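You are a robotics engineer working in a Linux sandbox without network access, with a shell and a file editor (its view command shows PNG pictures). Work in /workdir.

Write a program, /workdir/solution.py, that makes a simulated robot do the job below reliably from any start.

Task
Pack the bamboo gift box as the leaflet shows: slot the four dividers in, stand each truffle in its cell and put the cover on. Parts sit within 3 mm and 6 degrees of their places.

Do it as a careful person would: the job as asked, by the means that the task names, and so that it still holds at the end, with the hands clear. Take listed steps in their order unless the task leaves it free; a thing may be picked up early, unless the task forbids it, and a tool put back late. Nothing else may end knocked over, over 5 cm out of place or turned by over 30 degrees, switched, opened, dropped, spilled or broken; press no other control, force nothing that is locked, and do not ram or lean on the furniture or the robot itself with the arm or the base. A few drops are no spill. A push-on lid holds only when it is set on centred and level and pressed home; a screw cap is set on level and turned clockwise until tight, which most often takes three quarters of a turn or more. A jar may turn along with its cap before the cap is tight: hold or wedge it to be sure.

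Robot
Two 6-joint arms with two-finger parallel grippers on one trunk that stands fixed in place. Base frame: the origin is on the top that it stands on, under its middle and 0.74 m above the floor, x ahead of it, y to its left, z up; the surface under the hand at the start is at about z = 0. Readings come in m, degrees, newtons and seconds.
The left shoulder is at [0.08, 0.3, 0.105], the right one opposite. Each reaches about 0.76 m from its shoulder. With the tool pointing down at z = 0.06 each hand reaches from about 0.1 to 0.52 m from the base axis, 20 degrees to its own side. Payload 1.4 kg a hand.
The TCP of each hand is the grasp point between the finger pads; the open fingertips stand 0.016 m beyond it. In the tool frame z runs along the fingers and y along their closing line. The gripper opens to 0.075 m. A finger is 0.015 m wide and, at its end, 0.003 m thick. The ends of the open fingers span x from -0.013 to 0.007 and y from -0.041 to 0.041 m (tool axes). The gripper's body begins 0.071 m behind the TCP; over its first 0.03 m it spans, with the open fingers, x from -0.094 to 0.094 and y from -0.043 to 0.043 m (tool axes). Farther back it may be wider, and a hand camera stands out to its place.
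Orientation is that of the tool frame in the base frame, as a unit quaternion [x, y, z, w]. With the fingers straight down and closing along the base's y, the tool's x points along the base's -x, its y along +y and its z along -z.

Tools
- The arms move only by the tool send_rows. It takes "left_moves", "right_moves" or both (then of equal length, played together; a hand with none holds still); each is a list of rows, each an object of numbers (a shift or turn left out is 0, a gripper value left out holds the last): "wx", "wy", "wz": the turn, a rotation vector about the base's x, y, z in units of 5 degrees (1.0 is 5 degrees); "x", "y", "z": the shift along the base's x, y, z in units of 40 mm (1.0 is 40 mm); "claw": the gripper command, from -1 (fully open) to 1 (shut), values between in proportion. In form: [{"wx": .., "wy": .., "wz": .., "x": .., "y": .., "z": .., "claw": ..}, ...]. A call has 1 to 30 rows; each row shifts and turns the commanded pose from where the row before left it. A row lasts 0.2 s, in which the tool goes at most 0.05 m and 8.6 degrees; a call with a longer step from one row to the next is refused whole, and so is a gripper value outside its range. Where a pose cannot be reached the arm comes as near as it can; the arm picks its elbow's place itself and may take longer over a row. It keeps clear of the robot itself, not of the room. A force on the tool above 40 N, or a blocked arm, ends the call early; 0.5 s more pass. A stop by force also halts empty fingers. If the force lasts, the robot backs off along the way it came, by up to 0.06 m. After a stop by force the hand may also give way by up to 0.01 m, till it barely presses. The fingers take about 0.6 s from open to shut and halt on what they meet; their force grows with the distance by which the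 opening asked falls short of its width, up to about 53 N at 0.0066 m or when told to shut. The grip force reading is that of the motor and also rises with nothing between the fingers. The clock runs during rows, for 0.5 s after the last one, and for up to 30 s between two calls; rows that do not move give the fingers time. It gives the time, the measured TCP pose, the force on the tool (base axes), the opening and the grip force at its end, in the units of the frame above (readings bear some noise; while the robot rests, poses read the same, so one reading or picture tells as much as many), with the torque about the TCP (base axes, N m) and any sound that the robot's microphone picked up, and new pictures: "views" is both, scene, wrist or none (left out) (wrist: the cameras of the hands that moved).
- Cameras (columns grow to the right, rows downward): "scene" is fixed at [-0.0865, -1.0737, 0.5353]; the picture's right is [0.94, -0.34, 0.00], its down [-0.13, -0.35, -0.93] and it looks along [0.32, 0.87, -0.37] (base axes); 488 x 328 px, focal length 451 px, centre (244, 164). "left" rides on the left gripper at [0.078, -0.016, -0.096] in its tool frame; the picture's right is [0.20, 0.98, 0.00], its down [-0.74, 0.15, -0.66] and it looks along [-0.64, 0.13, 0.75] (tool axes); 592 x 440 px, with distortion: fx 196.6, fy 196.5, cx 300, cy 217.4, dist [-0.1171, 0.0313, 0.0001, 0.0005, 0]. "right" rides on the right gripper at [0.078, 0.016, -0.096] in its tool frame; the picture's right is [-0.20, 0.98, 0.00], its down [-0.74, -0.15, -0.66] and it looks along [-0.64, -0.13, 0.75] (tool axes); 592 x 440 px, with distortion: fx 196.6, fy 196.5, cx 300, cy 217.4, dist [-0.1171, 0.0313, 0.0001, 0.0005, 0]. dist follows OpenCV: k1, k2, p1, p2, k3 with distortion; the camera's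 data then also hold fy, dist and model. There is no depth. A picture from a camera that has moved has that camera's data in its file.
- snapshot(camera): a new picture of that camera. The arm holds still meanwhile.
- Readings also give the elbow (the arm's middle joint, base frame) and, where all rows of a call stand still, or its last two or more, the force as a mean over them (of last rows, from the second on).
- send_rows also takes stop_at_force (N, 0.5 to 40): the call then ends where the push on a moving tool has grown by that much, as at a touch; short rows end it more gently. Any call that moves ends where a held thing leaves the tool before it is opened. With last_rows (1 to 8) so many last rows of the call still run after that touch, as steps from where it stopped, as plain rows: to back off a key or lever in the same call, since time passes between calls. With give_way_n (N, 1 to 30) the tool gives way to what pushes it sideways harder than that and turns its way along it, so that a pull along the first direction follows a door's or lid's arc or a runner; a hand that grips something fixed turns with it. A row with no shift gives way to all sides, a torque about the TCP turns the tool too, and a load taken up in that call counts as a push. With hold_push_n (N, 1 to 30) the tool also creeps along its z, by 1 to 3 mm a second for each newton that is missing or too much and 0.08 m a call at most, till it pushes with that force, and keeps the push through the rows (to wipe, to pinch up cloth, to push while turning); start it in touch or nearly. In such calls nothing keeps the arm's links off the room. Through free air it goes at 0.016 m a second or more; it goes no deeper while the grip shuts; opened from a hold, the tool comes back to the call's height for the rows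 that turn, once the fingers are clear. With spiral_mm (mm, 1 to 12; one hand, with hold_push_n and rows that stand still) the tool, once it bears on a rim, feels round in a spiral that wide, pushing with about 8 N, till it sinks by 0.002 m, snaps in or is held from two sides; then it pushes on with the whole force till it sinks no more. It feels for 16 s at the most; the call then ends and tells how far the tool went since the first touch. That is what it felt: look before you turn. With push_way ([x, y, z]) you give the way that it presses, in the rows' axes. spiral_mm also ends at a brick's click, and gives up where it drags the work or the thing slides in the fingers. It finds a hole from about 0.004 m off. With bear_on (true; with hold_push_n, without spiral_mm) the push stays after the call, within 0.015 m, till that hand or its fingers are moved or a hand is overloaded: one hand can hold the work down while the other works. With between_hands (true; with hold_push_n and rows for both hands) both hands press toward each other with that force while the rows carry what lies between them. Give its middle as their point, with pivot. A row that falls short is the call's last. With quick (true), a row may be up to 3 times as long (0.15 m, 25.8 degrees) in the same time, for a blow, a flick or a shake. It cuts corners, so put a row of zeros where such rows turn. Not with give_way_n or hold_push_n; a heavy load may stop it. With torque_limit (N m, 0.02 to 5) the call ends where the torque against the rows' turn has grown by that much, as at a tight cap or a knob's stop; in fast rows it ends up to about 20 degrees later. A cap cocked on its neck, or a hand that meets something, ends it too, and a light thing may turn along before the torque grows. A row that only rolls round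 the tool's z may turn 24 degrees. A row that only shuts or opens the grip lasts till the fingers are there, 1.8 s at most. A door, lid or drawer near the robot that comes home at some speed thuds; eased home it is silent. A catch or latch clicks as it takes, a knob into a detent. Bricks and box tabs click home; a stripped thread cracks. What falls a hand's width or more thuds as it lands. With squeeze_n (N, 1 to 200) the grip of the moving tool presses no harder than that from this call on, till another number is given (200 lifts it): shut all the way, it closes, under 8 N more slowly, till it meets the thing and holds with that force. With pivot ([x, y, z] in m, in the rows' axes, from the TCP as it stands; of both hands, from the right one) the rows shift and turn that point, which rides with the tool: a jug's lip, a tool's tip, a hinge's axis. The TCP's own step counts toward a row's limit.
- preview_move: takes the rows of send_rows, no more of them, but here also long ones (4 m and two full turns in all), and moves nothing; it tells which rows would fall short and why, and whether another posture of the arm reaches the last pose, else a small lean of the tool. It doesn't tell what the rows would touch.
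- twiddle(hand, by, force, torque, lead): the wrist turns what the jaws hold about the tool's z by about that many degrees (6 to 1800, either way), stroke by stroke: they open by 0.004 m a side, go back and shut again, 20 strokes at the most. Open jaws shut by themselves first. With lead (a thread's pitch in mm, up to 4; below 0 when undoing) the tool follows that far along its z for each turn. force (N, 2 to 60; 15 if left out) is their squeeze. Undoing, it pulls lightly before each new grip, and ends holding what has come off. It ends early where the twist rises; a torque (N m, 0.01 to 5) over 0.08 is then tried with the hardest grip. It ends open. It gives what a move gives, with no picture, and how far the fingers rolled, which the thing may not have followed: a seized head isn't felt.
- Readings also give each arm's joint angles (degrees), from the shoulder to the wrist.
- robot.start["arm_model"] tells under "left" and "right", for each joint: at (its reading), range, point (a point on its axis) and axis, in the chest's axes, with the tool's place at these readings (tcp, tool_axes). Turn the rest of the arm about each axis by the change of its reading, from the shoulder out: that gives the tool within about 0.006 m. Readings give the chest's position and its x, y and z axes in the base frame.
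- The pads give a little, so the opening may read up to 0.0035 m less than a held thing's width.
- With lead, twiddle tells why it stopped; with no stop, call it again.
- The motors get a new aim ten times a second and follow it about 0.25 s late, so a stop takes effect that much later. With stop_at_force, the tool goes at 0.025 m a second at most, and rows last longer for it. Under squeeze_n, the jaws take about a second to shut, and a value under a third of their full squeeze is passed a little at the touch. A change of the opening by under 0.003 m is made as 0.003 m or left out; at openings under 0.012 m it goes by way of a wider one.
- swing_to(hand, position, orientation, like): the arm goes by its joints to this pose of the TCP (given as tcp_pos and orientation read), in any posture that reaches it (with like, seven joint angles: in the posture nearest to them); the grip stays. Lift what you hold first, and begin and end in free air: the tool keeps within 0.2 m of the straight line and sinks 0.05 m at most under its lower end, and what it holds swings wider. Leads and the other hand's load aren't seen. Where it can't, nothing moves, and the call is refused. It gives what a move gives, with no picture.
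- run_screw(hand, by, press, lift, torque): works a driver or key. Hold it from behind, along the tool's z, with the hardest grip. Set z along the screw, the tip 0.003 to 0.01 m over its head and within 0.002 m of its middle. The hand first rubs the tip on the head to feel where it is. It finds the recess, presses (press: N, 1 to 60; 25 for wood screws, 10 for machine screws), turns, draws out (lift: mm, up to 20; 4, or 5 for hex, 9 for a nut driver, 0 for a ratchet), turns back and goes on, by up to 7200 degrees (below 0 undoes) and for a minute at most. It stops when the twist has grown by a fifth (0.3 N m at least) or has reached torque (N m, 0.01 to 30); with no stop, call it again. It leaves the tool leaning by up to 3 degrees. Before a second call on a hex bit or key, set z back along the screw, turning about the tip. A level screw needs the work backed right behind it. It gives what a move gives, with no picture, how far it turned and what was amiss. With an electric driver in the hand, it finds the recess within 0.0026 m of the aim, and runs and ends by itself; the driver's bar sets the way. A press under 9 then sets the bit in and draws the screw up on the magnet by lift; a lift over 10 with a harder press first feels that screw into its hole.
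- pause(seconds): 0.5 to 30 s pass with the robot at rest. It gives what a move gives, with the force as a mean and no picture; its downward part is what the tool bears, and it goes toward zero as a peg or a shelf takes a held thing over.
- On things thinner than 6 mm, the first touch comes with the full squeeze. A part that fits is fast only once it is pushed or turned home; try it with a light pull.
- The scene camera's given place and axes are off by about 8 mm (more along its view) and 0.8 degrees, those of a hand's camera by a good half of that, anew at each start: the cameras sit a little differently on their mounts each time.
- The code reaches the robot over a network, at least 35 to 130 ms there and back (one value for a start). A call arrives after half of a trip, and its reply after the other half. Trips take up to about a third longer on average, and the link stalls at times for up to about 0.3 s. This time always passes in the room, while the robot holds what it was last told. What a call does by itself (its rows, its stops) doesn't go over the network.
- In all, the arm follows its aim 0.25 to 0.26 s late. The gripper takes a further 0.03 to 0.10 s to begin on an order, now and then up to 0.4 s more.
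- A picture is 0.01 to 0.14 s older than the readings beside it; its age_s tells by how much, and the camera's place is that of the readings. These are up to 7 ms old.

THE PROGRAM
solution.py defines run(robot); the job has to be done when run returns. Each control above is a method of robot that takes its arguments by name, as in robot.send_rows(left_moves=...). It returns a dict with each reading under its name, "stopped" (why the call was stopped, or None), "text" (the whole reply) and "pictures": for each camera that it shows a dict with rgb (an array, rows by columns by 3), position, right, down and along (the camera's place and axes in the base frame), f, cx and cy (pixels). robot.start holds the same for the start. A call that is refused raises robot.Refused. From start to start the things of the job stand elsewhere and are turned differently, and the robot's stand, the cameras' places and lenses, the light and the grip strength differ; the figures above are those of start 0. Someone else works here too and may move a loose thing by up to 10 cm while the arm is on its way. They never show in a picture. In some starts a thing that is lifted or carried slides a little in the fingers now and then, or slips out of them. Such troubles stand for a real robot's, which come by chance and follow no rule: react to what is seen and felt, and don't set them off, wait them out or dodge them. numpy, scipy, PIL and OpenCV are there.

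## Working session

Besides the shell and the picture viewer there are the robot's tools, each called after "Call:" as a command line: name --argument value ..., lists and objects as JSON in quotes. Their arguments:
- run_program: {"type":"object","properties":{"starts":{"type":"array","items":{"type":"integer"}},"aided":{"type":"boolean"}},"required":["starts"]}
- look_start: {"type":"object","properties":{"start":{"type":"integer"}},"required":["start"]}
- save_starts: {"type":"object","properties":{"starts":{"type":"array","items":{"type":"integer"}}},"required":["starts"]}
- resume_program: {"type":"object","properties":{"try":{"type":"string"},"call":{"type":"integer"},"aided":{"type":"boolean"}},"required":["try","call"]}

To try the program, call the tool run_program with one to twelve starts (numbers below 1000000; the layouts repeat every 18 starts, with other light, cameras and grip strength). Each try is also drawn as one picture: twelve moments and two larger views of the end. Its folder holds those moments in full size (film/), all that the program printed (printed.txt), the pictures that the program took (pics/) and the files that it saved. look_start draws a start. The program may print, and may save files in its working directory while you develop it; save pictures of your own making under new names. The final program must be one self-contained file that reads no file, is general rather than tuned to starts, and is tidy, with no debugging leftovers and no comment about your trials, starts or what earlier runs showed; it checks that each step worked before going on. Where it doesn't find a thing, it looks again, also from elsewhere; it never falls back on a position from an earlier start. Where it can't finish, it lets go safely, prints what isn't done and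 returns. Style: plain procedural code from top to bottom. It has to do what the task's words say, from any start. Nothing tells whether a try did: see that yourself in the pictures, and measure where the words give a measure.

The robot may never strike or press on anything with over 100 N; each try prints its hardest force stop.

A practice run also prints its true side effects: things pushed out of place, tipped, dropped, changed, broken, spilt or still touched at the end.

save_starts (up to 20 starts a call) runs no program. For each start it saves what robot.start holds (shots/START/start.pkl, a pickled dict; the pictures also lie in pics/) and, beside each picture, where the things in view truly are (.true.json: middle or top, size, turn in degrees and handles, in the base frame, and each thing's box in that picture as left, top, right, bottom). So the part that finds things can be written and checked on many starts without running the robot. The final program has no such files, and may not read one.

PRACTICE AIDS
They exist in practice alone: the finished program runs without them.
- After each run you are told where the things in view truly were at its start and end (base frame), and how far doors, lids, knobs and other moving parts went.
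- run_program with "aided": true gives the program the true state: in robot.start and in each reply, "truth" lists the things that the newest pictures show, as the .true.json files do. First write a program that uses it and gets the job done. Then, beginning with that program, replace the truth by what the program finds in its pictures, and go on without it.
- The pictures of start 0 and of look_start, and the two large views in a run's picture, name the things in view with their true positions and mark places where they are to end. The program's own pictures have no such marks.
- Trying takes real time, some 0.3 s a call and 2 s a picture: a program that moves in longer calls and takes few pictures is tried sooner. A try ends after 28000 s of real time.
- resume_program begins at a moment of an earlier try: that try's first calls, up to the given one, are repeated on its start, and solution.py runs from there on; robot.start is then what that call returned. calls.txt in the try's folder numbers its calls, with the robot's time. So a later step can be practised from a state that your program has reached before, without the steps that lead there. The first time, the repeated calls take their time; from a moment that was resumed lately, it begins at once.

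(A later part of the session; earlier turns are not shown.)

View /workdir/tmp/sheet_scene0.png

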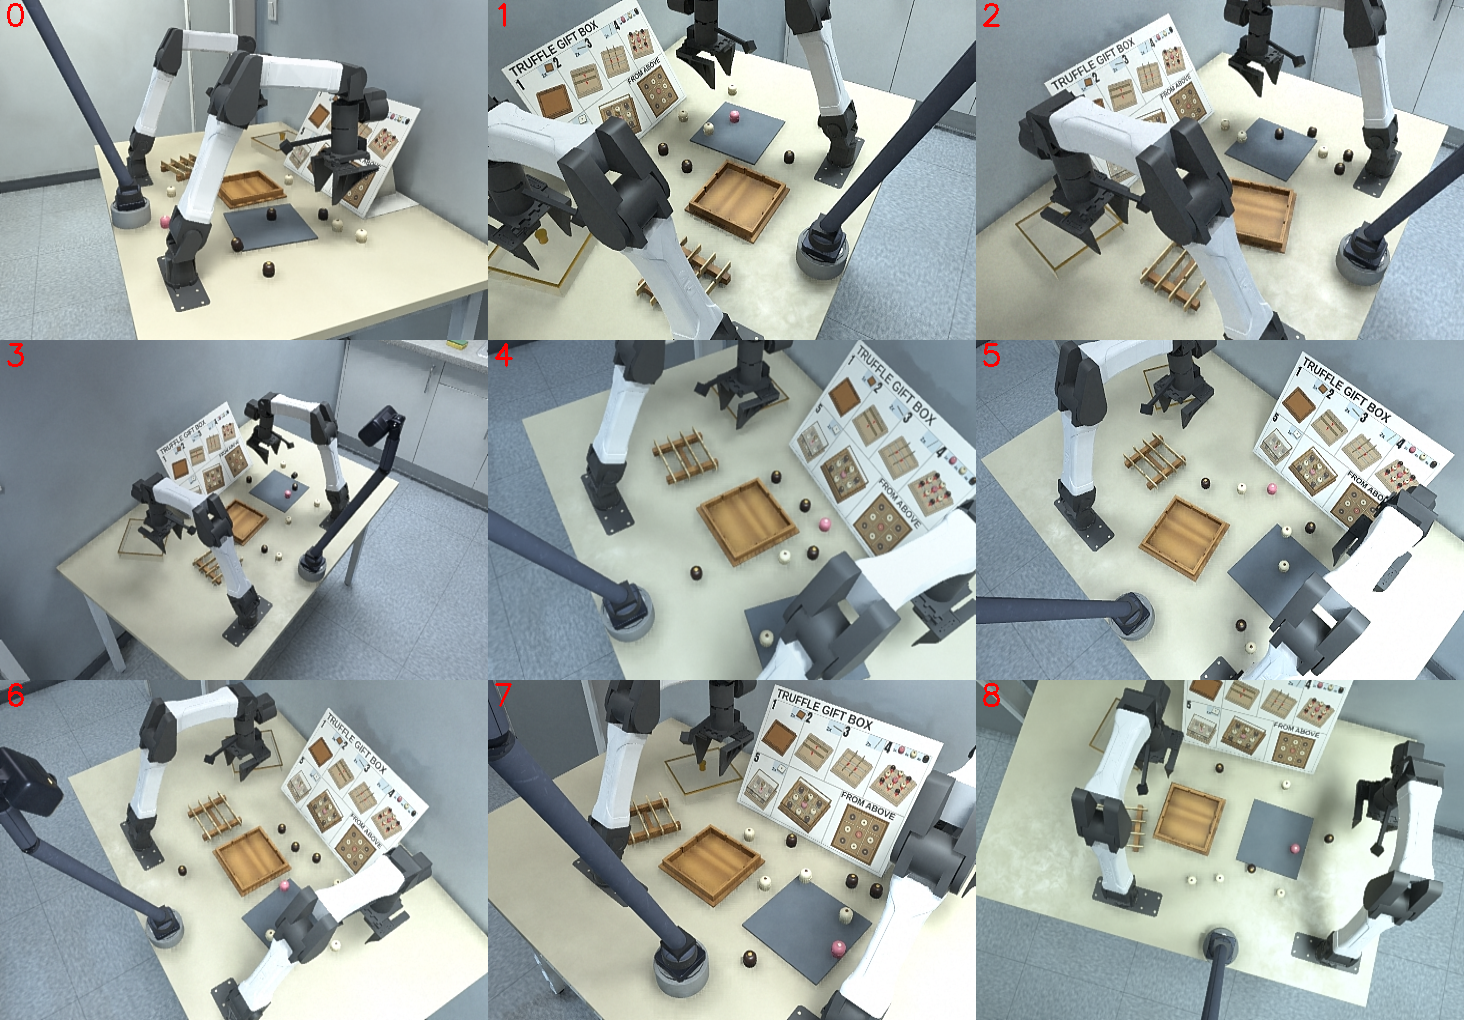

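View /workdir/tmp/sheet_scene1.png

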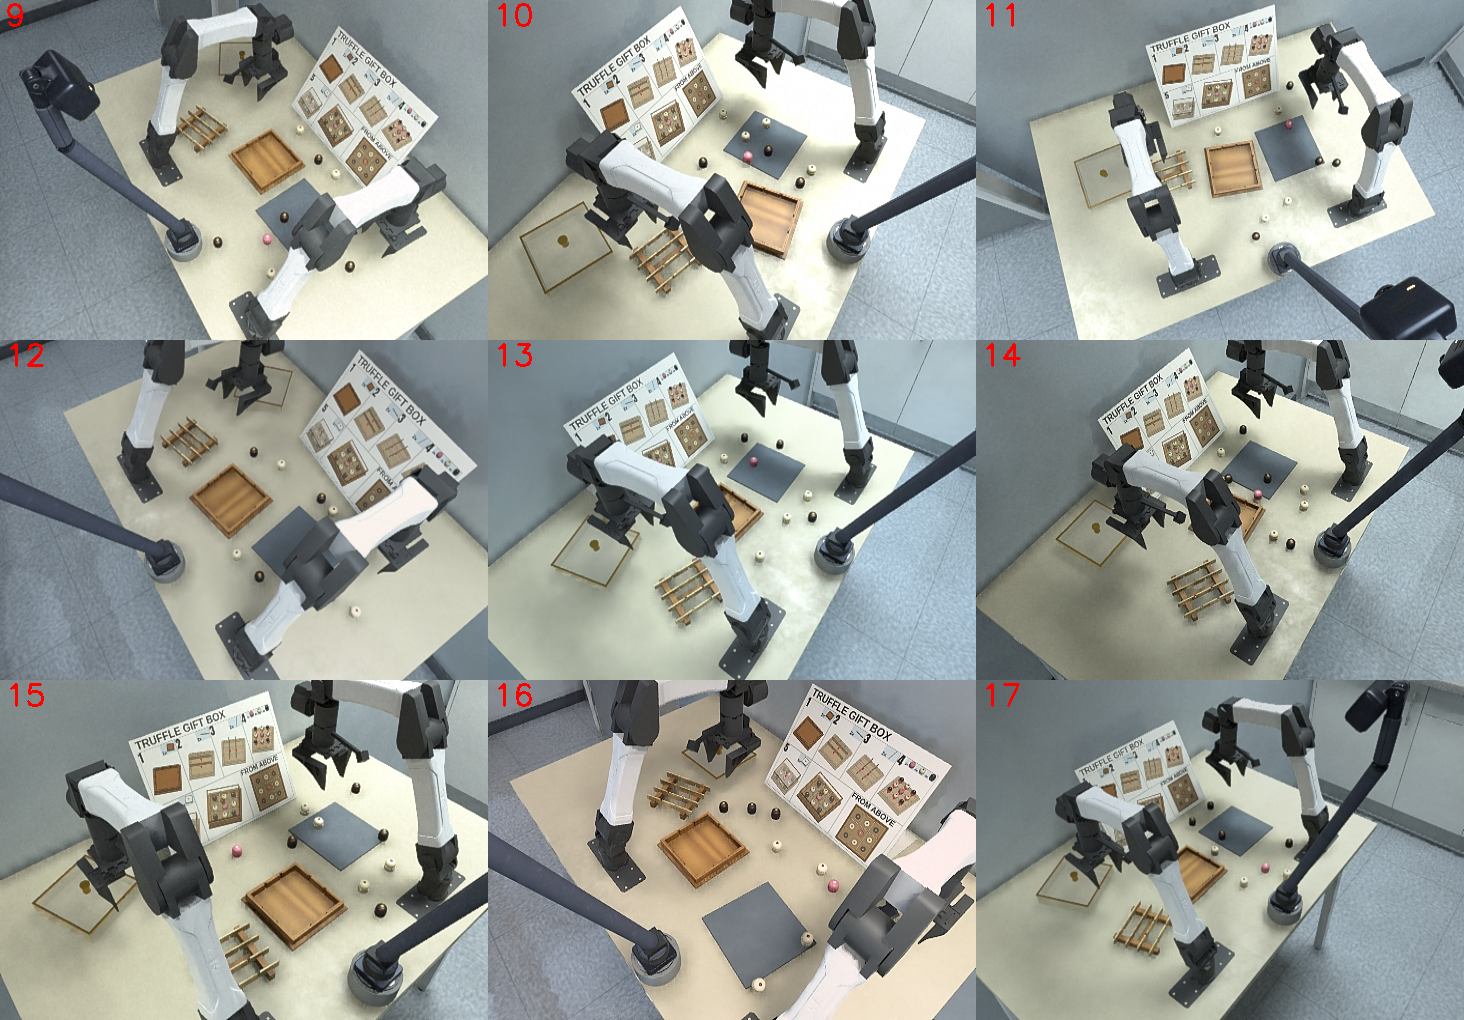

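```bash
cd /workdir; python3 - <<'E'
import pickle,numpy as np,cv2
from PIL import Image
def L(i,c): return pickle.load(open(f'shots/{i}/start.pkl','rb'))['pictures'][c]
a=L(7,'scene')['rgb'][0:200,240:480]
b=L(16,'scene')['rgb'][0:200,260:488]
a=cv2.resize(a,None,fx=3.5,fy=3.5,interpolation=cv2.INTER_CUBIC);b=cv2.resize(b,None,fx=3.5,fy=3.5,interpolation=cv2.INTER_CUBIC)
Image.fromarray(np.hstack([a,b])).save('tmp/a.png')
for i in range(18):
    p=L(i,'scene'); q=L(i,'left'); d=pickle.load(open(f'shots/{i}/start.pkl','rb'))
    print(i,p['position'],p['f'],q['f'],q['cx'],q['cy'],q['dist'][:2],d['left_tcp_pos'],d['right_tcp_pos'],d['chest position'])
E
```

```text
0 [-0.0865 -1.0737  0.5353] 450.6 196.6 300.0 217.4 [-0.1171  0.0313] [0.3995, 0.2965, 0.1338] [0.3993, -0.2966, 0.1305] [0.0001, -0.0, 0.105]
1 [-0.1035  0.5687  0.7486] 450.6 196.6 300.0 217.4 [-0.1171  0.0313] [0.3987, 0.2963, 0.1304] [0.3993, -0.2969, 0.1307] [0.0001, -0.0001, 0.1049]
2 [-0.0425  0.5633  0.7215] 407.4 196.6 300.0 217.4 [-0.1171  0.0313] [0.3994, 0.2962, 0.1329] [0.3992, -0.2964, 0.131] [-0.0, 0.0, 0.105]
3 [-0.4357  0.9554  1.3201] 450.6 196.6 300.0 217.4 [-0.1171  0.0313] [0.3995, 0.2965, 0.1309] [0.4, -0.2967, 0.1309] [0.0001, -0.0002, 0.1049]
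4 [-0.0047 -0.4162  0.8558] 442.8 196.6 300.0 217.4 [-0.1171  0.0313] [0.3997, 0.2962, 0.1153] [0.3995, -0.2967, 0.1305] [-0.0001, 0.0001, 0.1049]
5 [ 0.0089 -0.2882  0.9275] 374.0 196.6 300.0 217.4 [-0.1171  0.0313] [0.3992, 0.2965, 0.1357] [0.3971, -0.297, 0.13] [0.0001, -0.0002, 0.1051]
6 [-0.0608 -0.5327  1.1605] 450.6 196.6 300.0 217.4 [-0.1171  0.0313] [0.3994, 0.2963, 0.1299] [0.3994, -0.2969, 0.1308] [0.0, -0.0001, 0.105]
7 [-0.272  -0.375   0.7514] 450.6 196.6 300.0 217.4 [-0.1171  0.0313] [0.3991, 0.2963, 0.1219] [0.399, -0.2968, 0.1306] [0.0, 0.0, 0.105]
8 [0.1079 0.0415 1.071 ] 356.3 196.6 300.0 217.4 [-0.1171  0.0313] [0.3991, 0.2959, 0.1241] [0.3995, -0.2971, 0.1306] [0.0002, 0.0, 0.1049]
9 [-0.1345 -0.5821  1.1721] 450.6 196.6 300.0 217.4 [-0.1171  0.0313] [0.3974, 0.2966, 0.1323] [0.3995, -0.2969, 0.1307] [0.0001, 0.0002, 0.1052]
10 [0.0257 0.522  0.902 ] 386.1 196.6 300.0 217.4 [-0.1171  0.0313] [0.3994, 0.2964, 0.1305] [0.3993, -0.2967, 0.1308] [0.0001, -0.0001, 0.1051]
11 [0.0178 0.2231 1.1427] 348.3 196.6 300.0 217.4 [-0.1171  0.0313] [0.3993, 0.2968, 0.1304] [0.3992, -0.2965, 0.1306] [-0.0, -0.0002, 0.105]
12 [-0.0145 -0.3975  0.9019] 353.2 196.6 300.0 217.4 [-0.1171  0.0313] [0.3996, 0.2964, 0.1082] [0.3993, -0.2966, 0.1308] [-0.0, -0.0001, 0.1051]
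13 [-0.0597  0.5522  0.8428] 356.4 196.6 300.0 217.4 [-0.1171  0.0313] [0.3994, 0.2964, 0.1293] [0.3993, -0.2968, 0.1307] [0.0001, -0.0, 0.1049]
14 [-0.1394  0.7705  1.0896] 450.6 196.6 300.0 217.4 [-0.1171  0.0313] [0.3996, 0.2963, 0.1302] [0.3991, -0.2974, 0.1305] [0.0001, 0.0001, 0.105]
15 [-0.1839  0.4961  0.8115] 441.1 196.6 300.0 217.4 [-0.1171  0.0313] [0.3994, 0.2965, 0.1208] [0.3993, -0.2966, 0.1306] [0.0, 0.0, 0.105]
16 [-0.1122 -0.3697  0.7991] 388.5 196.6 300.0 217.4 [-0.1171  0.0313] [0.3996, 0.2963, 0.1334] [0.3997, -0.2967, 0.1306] [-0.0, -0.0, 0.1051]
17 [-0.3797  0.7881  1.0179] 450.6 196.6 300.0 217.4 [-0.1171  0.0313] [0.399, 0.2962, 0.1316] [0.3996, -0.2968, 0.1305] [0.0, 0.0002, 0.1049]
```

View /workdir/tmp/a.png

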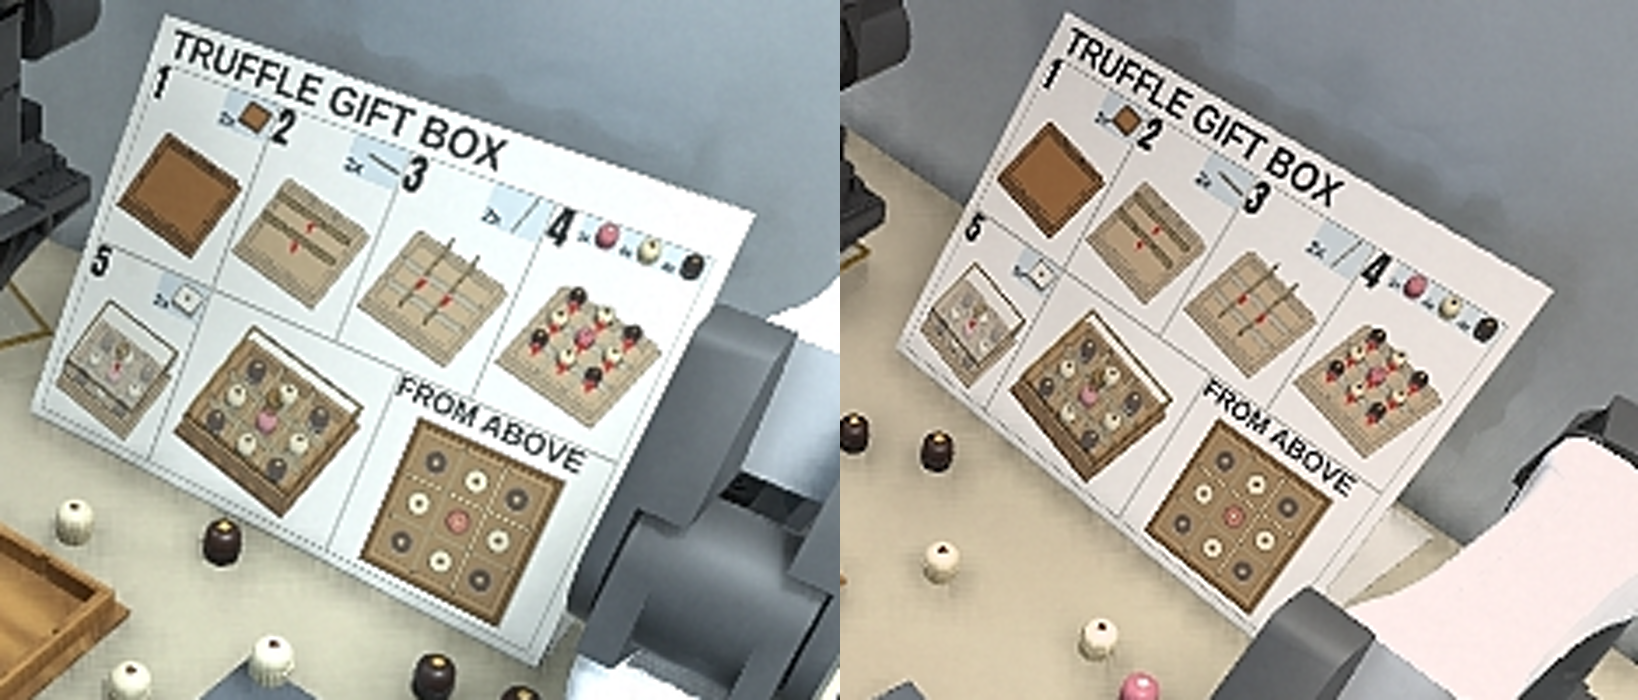

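Call:
look_start --start 4

```text
time_s: 0.0
left_tcp_pos: [0.3997, 0.2962, 0.1153]
left_orientation: [-0.004, 1.0, -0.004, 0.004]
left_wrist_force: [-1.5, 0.7, 0.2]
left_torque: [0.0, -0.06, 0.0]
left_grip_width: 0.0749
left_gripper_force: 0.0
left_joint angles: [0.3, 24.5, 0.0, 76.8, 78.2, 89.5, 0.8]
left_elbow: [0.189, 0.2991, 0.345]
right_tcp_pos: [0.3995, -0.2967, 0.1305]
right_orientation: [0.003, 1.0, 0.003, 0.004]
right_wrist_force: [-1.4, 0.7, -0.3]
right_torque: [0.01, -0.02, -0.02]
right_grip_width: 0.0749
right_gripper_force: 0.0
right_joint angles: [0.3, 24.7, 0.0, 73.0, 81.8, 89.6, 0.7]
right_elbow: [0.1901, -0.2988, 0.3451]
chest position: [-0.0001, 0.0001, 0.1049]
chest axes: [[1.0, 0.0, 0.0], [0.0, 1.0, 0.0], [0.0, 0.0, 1.0]]
pictures: runs/002_start4/pics/000_scene.png, runs/002_start4/pics/000_right.png, runs/002_start4/pics/000_left.png
```

View /workdir/runs/002_start4/pics/000_scene.png

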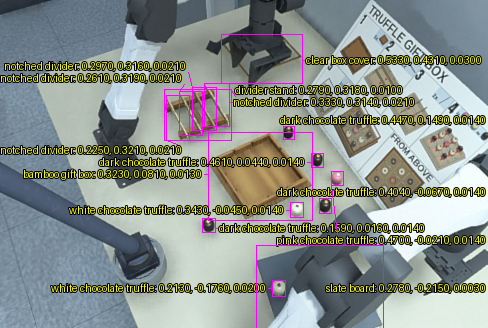

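```bash
cd /workdir; python3 - <<'E'
import pickle,numpy as np,cv2
from PIL import Image
def L(i,c): return pickle.load(open(f'shots/{i}/start.pkl','rb'))['pictures'][c]
# rectified crops of the leaflets
ims=[]
for i in range(18):
    im=L(i,'right')['rgb'][150:440,380:592][::-1,::-1]
    ims.append(cv2.resize(im,None,fx=1.2,fy=1.2))
Image.fromarray(np.vstack([np.hstack(ims[k*6:k*6+6]) for k in range(3)])).save('tmp/a.png')
E
```

```text
(no output)
```

View /workdir/tmp/a.png

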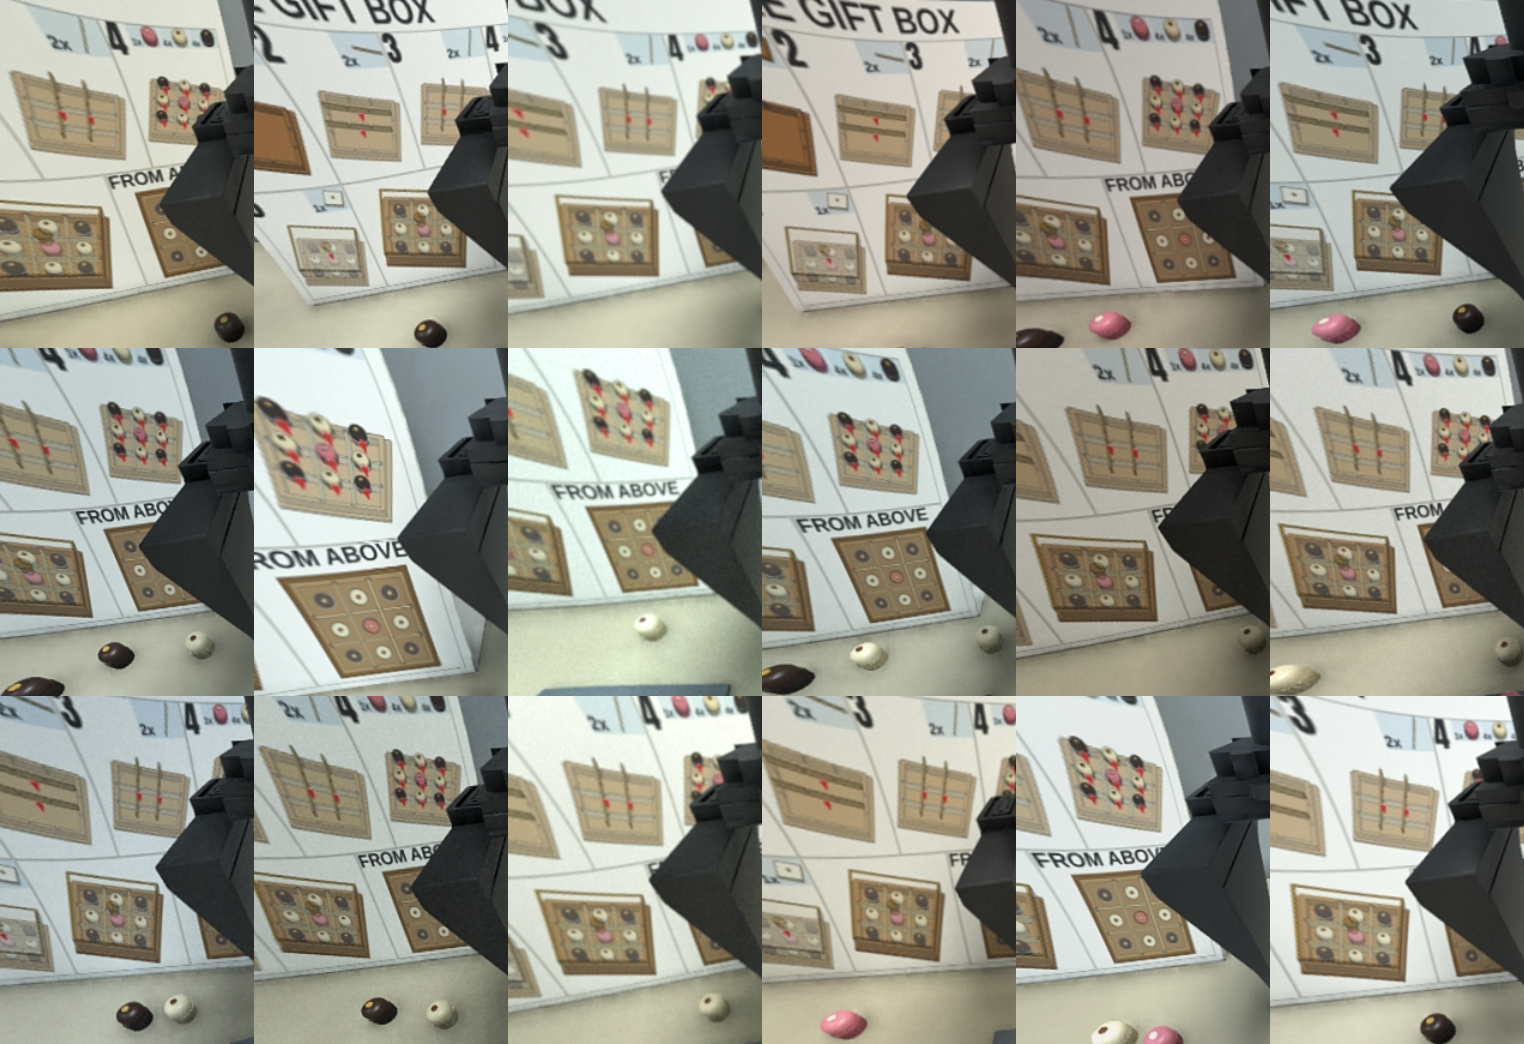

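```bash
cd /workdir; mkdir -p dev; cat > dev/explib.py <<'E'
import numpy as np, cv2, pickle, time
from scipy.spatial.transform import Rotation as Rot
np.set_printoptions(precision=4, suppress=True, linewidth=200)
DOWN=np.diag([-1.,1,-1])
def Rz(a): return Rot.from_euler('z',a,degrees=True).as_matrix()
def Ry(a): return Rot.from_euler('y',a,degrees=True).as_matrix()
def Rx(a): return Rot.from_euler('x',a,degrees=True).as_matrix()
S={}
LOG=[]
def pose(r,h): return np.array(r[h+'_tcp_pos']),Rot.from_quat(r[h+'_orientation']).as_matrix()
def init(robot):
    S['robot']=robot; S['r']=robot.start
    for h in('left','right'): S[h]=pose(robot.start,h)
    LOG.append(('start',robot.start,None))
def rows(h,p,R,claw=None,step=0.04,ast=7,hold=0):
    p0,R0=S[h]; d=np.array(p)-p0; w=Rot.from_matrix(R@R0.T).as_rotvec(degrees=True)
    n=max(1,int(np.ceil(max(np.linalg.norm(d)/step,np.linalg.norm(w)/ast))))
    row=dict(zip(('x','y','z','wx','wy','wz'),map(float,np.r_[d/n/.04,w/n/5])))
    if claw is not None: row['claw']=claw
    return [row]*n+[{'x':0.}]*hold
def go(h,p,R,claw=None,tag='',step=0.04,ast=7,hold=2,**k):
    rr=rows(h,p,R,claw,step,ast,hold)
    while len(rr)>30:
        S['robot'].send_rows(**{h+'_moves':rr[:30]}); rr=rr[30:]
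    r=S['robot'].send_rows(**{h+'_moves':rr},**k)
    S[h]=(np.array(p,float),R); S['r']=r
    q,Q=pose(r,h)
    print(tag,h,'t',r['time_s'],'cmd',np.array(p),'err',(q-p)*1000,Rot.from_matrix(Q@R.T).as_rotvec(degrees=True).round(2),'F',r[h+'_wrist_force'],'w',r[h+'_grip_width'],r[h+'_gripper_force'],'J',r[h+'_joint angles'],r['stopped'])
    LOG.append((tag,r,(h,np.array(p),R)))
    return r
def snap(c,tag=''):
    r=S['robot'].snapshot(camera=c); LOG.append((tag+'_snap',r,None)); return r
def save(): pickle.dump(LOG,open('log.pkl','wb'))
def truth(r,name): return [t for t in r['truth'] if t['name']==name]
E
cat > dev/e1.py <<'E'
def run(robot):
    init(robot)
    print(robot.start.keys()); print(type(robot.start['truth']))
    T=robot.start['truth']
    print(T if isinstance(T,dict) else T[:2])
    b=np.array([0.323,0.081,0]); st=np.array([0.279,0.318,0]); c=np.array([0.533,0.431,0])
    try:
        r=go('left',[0.4,0.3,0.2],DOWN,tag='up')
        print(r['text']); print(r.keys())
        r=go('left',b+[0,0,0.2],DOWN,tag='box20',views='wrist')
        print(r['text'])
        go('left',b+[0,0,0.12],DOWN,tag='box12',views='wrist')
        go('left',b+[-0.02,0,0.07],DOWN,tag='box7',views='wrist')
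        go('left',b+[-0.02,0,0.07],DOWN,claw=1,tag='box7c',hold=5,views='wrist')
        go('left',b+[0.06,0,0.1],Ry(30)@DOWN,claw=-1,tag='boxtilt',views='wrist')
        go('left',b+[0,0,0.1],Rz(-90)@DOWN,tag='box-90',views='wrist')
        go('left',st+[0,0,0.12],Rz(-90)@DOWN,tag='st-90',views='wrist')
        go('left',st+[0,0,0.06],Rz(-90)@DOWN,tag='st-90',views='wrist')
        go('left',st+[-0.04,0,0.06],DOWN,tag='st0',views='wrist')
        go('left',st+[0.02,0,0.13],DOWN,tag='st0',views='wrist')
        go('left',c+[-0.06,0,0.15],DOWN,tag='cov',views='wrist')
        go('left',c+[-0.02,0,0.09],DOWN,tag='cov',views='wrist')
        r=snap('left'); print(r['text'])
    finally: save()
E
cat dev/explib.py dev/e1.py > solution.py
```

```text
(no output)
```

Call:
run_program --starts '[4]' --aided true

```text
start 4: the program ran to its end; ended at 25 s after 14 calls; force stops 1, the hardest at 49 N; side effects: none; picture: runs/003_start4/film.png
truly, at the start (base frame, m): bamboo gift box middle [0.323, 0.081, 0.013], turned -89.0 degrees; notched divider middle [0.225, 0.321, 0.021], turned -94.0 degrees; notched divider middle [0.261, 0.319, 0.021], turned -94.0 degrees; notched divider middle [0.297, 0.316, 0.021], turned -94.0 degrees; notched divider middle [0.333, 0.314, 0.021], turned -94.0 degrees; dark chocolate truffle middle [0.461, 0.044, 0.014], turned 67.0 degrees; dark chocolate truffle middle [0.404, -0.067, 0.014], turned -96.0 degrees; dark chocolate truffle middle [0.447, 0.149, 0.014], turned 149.0 degrees; dark chocolate truffle middle [0.159, 0.016, 0.014], turned 40.0 degrees; white chocolate truffle middle [0.213, -0.176, 0.02], turned -133.0 degrees; white chocolate truffle middle [0.309, -0.29, 0.02], turned -139.0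 degrees; white chocolate truffle middle [0.343, -0.045, 0.014], turned -93.0 degrees; pink chocolate truffle middle [0.47, -0.021, 0.014], turned -24.0 degrees; clear box cover middle [0.533, 0.431, 0.03], turned 179.0 degrees; divider stand middle [0.279, 0.318, 0.01], turned -94.0 degrees; slate board middle [0.278, -0.215, 0.003], turned -103.0 degrees
truly, at the end (base frame, m): bamboo gift box middle [0.312, 0.129, 0.013], turned -84.0 degrees; notched divider middle [0.205, 0.311, 0.021], turned -68.0 degrees; notched divider middle [0.237, 0.328, 0.021], turned -68.0 degrees; notched divider middle [0.272, 0.338, 0.021], turned -68.0 degrees; notched divider middle [0.306, 0.351, 0.021], turned -68.0 degrees; dark chocolate truffle middle [0.461, 0.044, 0.014], turned 67.0 degrees; dark chocolate truffle middle [0.404, -0.067, 0.014], turned -96.0 degrees; dark chocolate truffle middle [0.447, 0.149, 0.014], turned 149.0 degrees; dark chocolate truffle middle [0.159, 0.016, 0.014], turned 40.0 degrees; white chocolate truffle middle [0.213, -0.176, 0.02], turned -133.0 degrees; white chocolate truffle middle [0.309, -0.29, 0.02], turned -139.0 degrees; white chocolate truffle middle [0.343, -0.045, 0.014], turned -93.0 degrees; pink chocolate truffle middle [0.47, -0.021, 0.014], turned -24.0 degrees; clear box cover middle [0.533, 0.431, 0.03], turned 179.0 degrees; slate board middle [0.278, -0.215, 0.003], turned -103.0 degrees; divider stand middle [0.256, 0.332, 0.01], turned -68.0 degrees
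ientation: [0.003, 1.0, 0.003, 0.005]
right_wrist_force: [-0.1, 0.8, -0.2]
right_mean force: [-0.6, 0.17, -0.15]
right_torque: [0.01, 0.01, -0.03]
right_grip_width: 0.0749
right_gripper_force: 0.1
right_joint angles: [0.3, 24.7, 0.0, 73.0, 81.7, 89.6, 0.7]
right_elbow: [0.1901, -0.2988, 0.3451]
left joints allow a turn about the tool's z of: [160.0, -80.0]
chest position: [-0.0001, 0.0001, 0.1049]
chest axes: [[1.0, 0.0, 0.0], [0.0, 1.0, 0.0], [0.0, 0.0, 1.0]]
box12 left t 4.7 cmd [0.323 0.081 0.12 ] err [ -1.3  -1.1 -43.9] [-0.46  0.   -0.23] F [1.5, -0.6, 0.4] w 0.0749 0.0 J [35.6, 23.5, 0.0, 87.3, 68.9, 89.6, 35.4] None
box7 left t 6.0 cmd [0.303 0.081 0.07 ] err [ -3.2   2.6 -32.4] [-0.11  0.46 -0.34] F [5.3, 7.1, 28.0] w 0.0742 0.0 J [37.2, 21.6, 0.0, 99.0, 59.8, 89.6, 36.8] None
box7c left t 8.2 cmd [0.303 0.081 0.07 ] err [ -2.8 -26.8 -30.4] [-7.45  0.92  0.8 ] F [1.8, -2.4, 25.8] w 0.0 40.7 J [37.9, 21.6, 0.0, 99.0, 55.5, 83.5, 38.9] None
boxtilt left t 9.5 cmd [0.383 0.081 0.1  ] err [-18.6  -5.4 -58.9] [ -0.82 -14.13   0.93] F [-6.8, 4.0, -2.6] w 0.0749 0.1 J [29.4, 47.8, 0.0, 60.8, 84.8, 81.3, 29.1] None
box-90 left t 13.3 cmd [0.323 0.081 0.1  ] err [-29.4   0.3 -56.8] [-10.31   0.41   0.97] F [4.0, -2.6, 0.2] w 0.0749 0.0 J [44.7, 13.2, 0.0, 107.6, 52.1, 82.5, -43.9] None
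st-90 left t 15.6 cmd [0.279 0.318 0.12 ] err [-26.4   0.9 -55.4] [-10.55   0.32   0.81] F [0.2, 0.1, -0.9] w 0.0749 0.1 J [-1.9, -16.0, 0.0, 130.9, 65.7, 79.4, -91.2] None
st-90 left t 17.2 cmd [0.279 0.318 0.06 ] err [-39.7   0.8 -31.7] [-10.8    3.49   0.73] F [0.0, -1.2, 5.7] w 0.0745 0.0 J [-1.9, -13.4, 0.0, 137.7, 59.5, 79.4, -91.5] stopped in row 4 (left hand): the force on the tool passed its limit at 49 N (the readings are from after the stop); the commanded pose is now the measured one
st0 left t 19.8 cmd [0.239 0.318 0.06 ] err [-29.   -0.4 -29.3] [ -6.25  -9.73 -26.17] F [3.2, -0.1, 1.4] w 0.0749 0.4 J [-7.7, -23.0, 0.0, 143.5, 52.6, 80.8, -33.3] None
st0 left t 21.3 cmd [0.299 0.318 0.13 ] err [-26.5   0.4 -31. ] [ -5.9  -10.53 -25.69] F [-3.4, 0.3, -2.0] w 0.0749 0.1 J [-5.8, -12.0, 0.0, 120.2, 63.7, 81.2, -30.9] None
cov left t 23.5 cmd [0.473 0.431 0.15 ] err [-26.8   2.1 -29.4] [ -4.97 -10.3  -24.53] F [-6.3, -1.7, -2.5] w 0.0749 0.0 J [-18.7, 33.4, 0.0, 61.1, 79.2, 80.5, -42.8] None
cov left t 24.8 cmd [0.513 0.431 0.09 ] err [-28.6   1.9 -29. ] [ -5.44  -9.83 -25.56] F [-7.9, -1.9, -1.1] w 0.0749 0.1 J [-17.2, 43.1, 0.0, 58.8, 72.3, 80.5, -42.3] None
taken
```

```bash
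cd /workdir; ls runs/003_start4 runs/003_start4/pics; head -c 5500 runs/003_start4/printed.txt; cat runs/003_start4/calls.txt | cut -c1-200
```

```text
runs/003_start4:
calls.txt
film
film.png
log.pkl
pics
printed.txt
solution.py

runs/003_start4/pics:
000_left.json
000_left.png
000_right.json
000_right.png
000_scene.json
000_scene.png
002_left.json
002_left.png
003_left.json
003_left.png
004_left.json
004_left.png
006_left.json
006_left.png
007_left.json
007_left.png
008_left.json
008_left.png
010_left.json
010_left.png
011_left.json
011_left.png
012_left.json
012_left.png
014_left.json
014_left.png
015_left.json
015_left.png
016_left.json
016_left.png
018_left.json
018_left.png
dict_keys(['stopped', 'text', 'time_s', 'left_tcp_pos', 'left_orientation', 'left_wrist_force', 'left_torque', 'left_grip_width', 'left_gripper_force', 'left_joint angles', 'left_elbow', 'right_tcp_pos', 'right_orientation', 'right_wrist_force', 'right_torque', 'right_grip_width', 'right_gripper_force', 'right_joint angles', 'right_elbow', 'chest position', 'chest axes', 'truth', 'pictures', 'arm_model'])
<class 'list'>
[{'name': 'bamboo gift box', 'centre': [0.323, 0.081, 0.013], 'size': [0.176, 0.176, 0.026], 'yaw': -89.0, 'tilt': 0, 'foot_top_z': [0.0, 0.026]}, {'name': 'notched divider', 'centre': [0.225, 0.321, 0.021], 'size': [0.151, 0.003, 0.018], 'yaw': -94.0, 'tilt': 0, 'foot_top_z': [0.012, 0.03]}]
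up left t 1.0 cmd [0.4 0.3 0.2] err [  4.6  -2.5 -45.9] [-0.57 -2.29  0.69] F [-6.0, 0.0, -3.8] w 0.0749 0.0 J [0.1, 25.2, 0.0, 66.6, 85.9, 89.5, 0.7] None
time_s: 1.0
left_tcp_pos: [0.4046, 0.2975, 0.1541]
left_orientation: [-0.006, 1.0, -0.005, 0.02]
left_wrist_force: [-6.0, 0.0, -3.8]
left_torque: [0.01, -0.16, 0.01]
left_grip_width: 0.0749
left_gripper_force: 0.0
left_joint angles: [0.1, 25.2, 0.0, 66.6, 85.9, 89.5, 0.7]
left_elbow: [0.1919, 0.2999, 0.344]
left hand out of reach, approached as far as the arm can: row 2 (row 2: joint 4 at its end (1 is at the shoulder); short by 0.016 m and 0.0 degrees)
right_tcp_pos: [0.3995, -0.2966, 0.1306]
right_orientation: [0.003, 1.0, 0.003, 0.005]
right_wrist_force: [-1.2, 0.2, 1.2]
right_torque: [0.0, 0.0, -0.02]
right_grip_width: 0.0749
right_gripper_force: 0.0
right_joint angles: [0.3, 24.7, 0.0, 73.0, 81.7, 89.6, 0.7]
right_elbow: [0.1901, -0.2988, 0.3451]
left joints allow a turn about the tool's z of: [120.0, -120.0]
chest position: [-0.0001, 0.0001, 0.1049]
chest axes: [[1.0, 0.0, 0.0], [0.0, 1.0, 0.0], [0.0, 0.0, 1.0]]
dict_keys(['stopped', 'text', 'time_s', 'left_tcp_pos', 'left_orientation', 'left_wrist_force', 'left_torque', 'left_grip_width', 'left_gripper_force', 'left_joint angles', 'left_elbow', 'left hand out of reach, approached as far as the arm can', 'right_tcp_pos', 'right_orientation', 'right_wrist_force', 'right_torque', 'right_grip_width', 'right_gripper_force', 'right_joint angles', 'right_elbow', "left joints allow a turn about the tool's z of", 'chest position', 'chest axes', 'truth', 'pictures'])
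box20 left t 3.1 cmd [0.323 0.081 0.2  ] err [  2.9  -1.8 -45.2] [-1.03 -0.8  -0.23] F [-5.3, 3.2, -3.4] w 0.0749 0.0 J [35.3, 24.1, 0.0, 68.3, 86.3, 89.6, 35.0] None
time_s: 3.1
left_tcp_pos: [0.3259, 0.0792, 0.1548]
left_orientation: [0.002, 1.0, -0.009, 0.007]
left_wrist_force: [-5.3, 3.2, -3.4]
left_mean force: [-4.75, 2.44, -2.51]
left_torque: [-0.07, -0.02, -0.04]
left_grip_width: 0.0749
left_gripper_force: 0.0
left_joint angles: [35.3, 24.1, 0.0, 68.3, 86.3, 89.6, 35.0]
left_elbow: [0.1643, 0.226, 0.3458]
right_tcp_pos: [0.3995, -0.2967, 0.1306]
right_orientation: [0.003, 1.0, 0.003, 0.005]
right_wrist_force: [-0.1, 0.8, -0.2]
right_mean force: [-0.6, 0.17, -0.15]
right_torque: [0.01, 0.01, -0.03]
right_grip_width: 0.0749
right_gripper_force: 0.1
right_joint angles: [0.3, 24.7, 0.0, 73.0, 81.7, 89.6, 0.7]
right_elbow: [0.1901, -0.2988, 0.3451]
left joints allow a turn about the tool's z of: [160.0, -80.0]
chest position: [-0.0001, 0.0001, 0.1049]
chest axes: [[1.0, 0.0, 0.0], [0.0, 1.0, 0.0], [0.0, 0.0, 1.0]]
box12 left t 4.7 cmd [0.323 0.081 0.12 ] err [ -1.3  -1.1 -43.9] [-0.46  0.   -0.23] F [1.5, -0.6, 0.4] w 0.0749 0.0 J [35.6, 23.5, 0.0, 87.3, 68.9, 89.6, 35.4] None
box7 left t 6.0 cmd [0.303 0.081 0.07 ] err [ -3.2   2.6 -32.4] [-0.11  0.46 -0.34] F [5.3, 7.1, 28.0] w 0.0742 0.0 J [37.2, 21.6, 0.0, 99.0, 59.8, 89.6, 36.8] None
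box7c left t 8.2 cmd [0.303 0.081 0.07 ] err [ -2.8 -26.8 -30.4] [-7.45  0.92  0.8 ] F [1.8, -2.4, 25.8] w 0.0 40.7 J [37.9, 21.6, 0.0, 99.0, 55.5, 83.5, 38.9] None
boxtilt left t 9.5 cmd [0.383 0.081 0.1  ] err [-18.6  -5.4 -58.9] [ -0.82 -14.13   0.93] F [-6.8, 4.0, -2.6] w 0.0749 0.1 J [29.4, 47.8, 0.0, 60.8, 84.8, 81.3, 29.1] None
box-90 left t 13.3 cmd [0.323 0.081 0.1  ] err [-29.4   0.3 -56.8] [-10.31   0.41   0.97] F [4.0, -2.6, 0.2] w 0.0749 0.0 J [44.7, 13.2, 0.0, 107.6, 52.1, 82.5, -43.9] None
st-90 left t 15.6 cmd [0.279 0.318 0.12 ] err [-26.4   0.9 -55.4] [-10.55   0.32   0.81] F [0.2, 0.1, -0.9] w 0.0749 0.1 J [-1.9, -16.0, 0.0, 130.9, 65.7, 79.4, -91.2] None
st-90 left t 17.2 cmd [0.279 0.318 0.06 ] err [-39.7   0.8 -31.7] [-10.8    3.49   0.73] F [0.0, -1.2, 5.7] w 0.0745 0.0 J [-1.9, -13.4, 0.0, 137.7, 59.5, 79.4, -91.5] stopped in row 4 (left hand): the force on the tool passed its limit at 49 N (the readings are from after the stop); the commanded pose is now the measured one
st0 left t 19.8 cmd [0.239 0.318 0.06 ] err [-29.   -0.4 -29.3] [ -6.25  -9.73 -26.17] F [3.2, -0.1, 1.4] w 0.0749 0.4 J [-7.7, -23.0, 0.0, 143.5, 52.6, 80.8, -33.3] None
st0 left t 21.3 cmd [0.299 0.318 0.13 ] err [-26.5   0.4 -31. ] [ -5.9  -10.53 -25.69] F [-3.4, 0.3, -2.0] w 0.0749 0.1 J [-5.8, -12.0, 0.0, 120.2, 63.7, 81.2, -30.9] None
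cov left t 23.5 cmd [0.473 0.431 0.15 ] err [-26.8   2.1 -29.4] [ -4.97 -10.3  -24.53] F [-6.3, -1.7, -2.5] w 0.0749 0.0 J [-18.7, 33.4, 0.0, 61.1, 79.2, 80.5, -42.8] None
cov left t 24.8 cmd [0.513 0.431 0.09 ] err [-28.6   1.9 -29. ] [ -5.44  -9.83 -25.56] F [-7.9, -1.9, -1.1] w 0.0749 0.1 J [-17.2, 43.1, 0.0, 58.8, 72.3, 80.5, -42.3] None
taken
1 1.0 s send_rows
2 3.1 s send_rows
3 4.7 s send_rows
4 6.0 s send_rows
5 8.2 s send_rows
6 9.5 s send_rows
7 13.3 s send_rows
8 15.6 s send_rows
9 17.2 s send_rows
10 19.8 s send_rows
11 21.3 s send_rows
12 23.5 s send_rows
13 24.8 s send_rows
14 24.9 s snapshot
```

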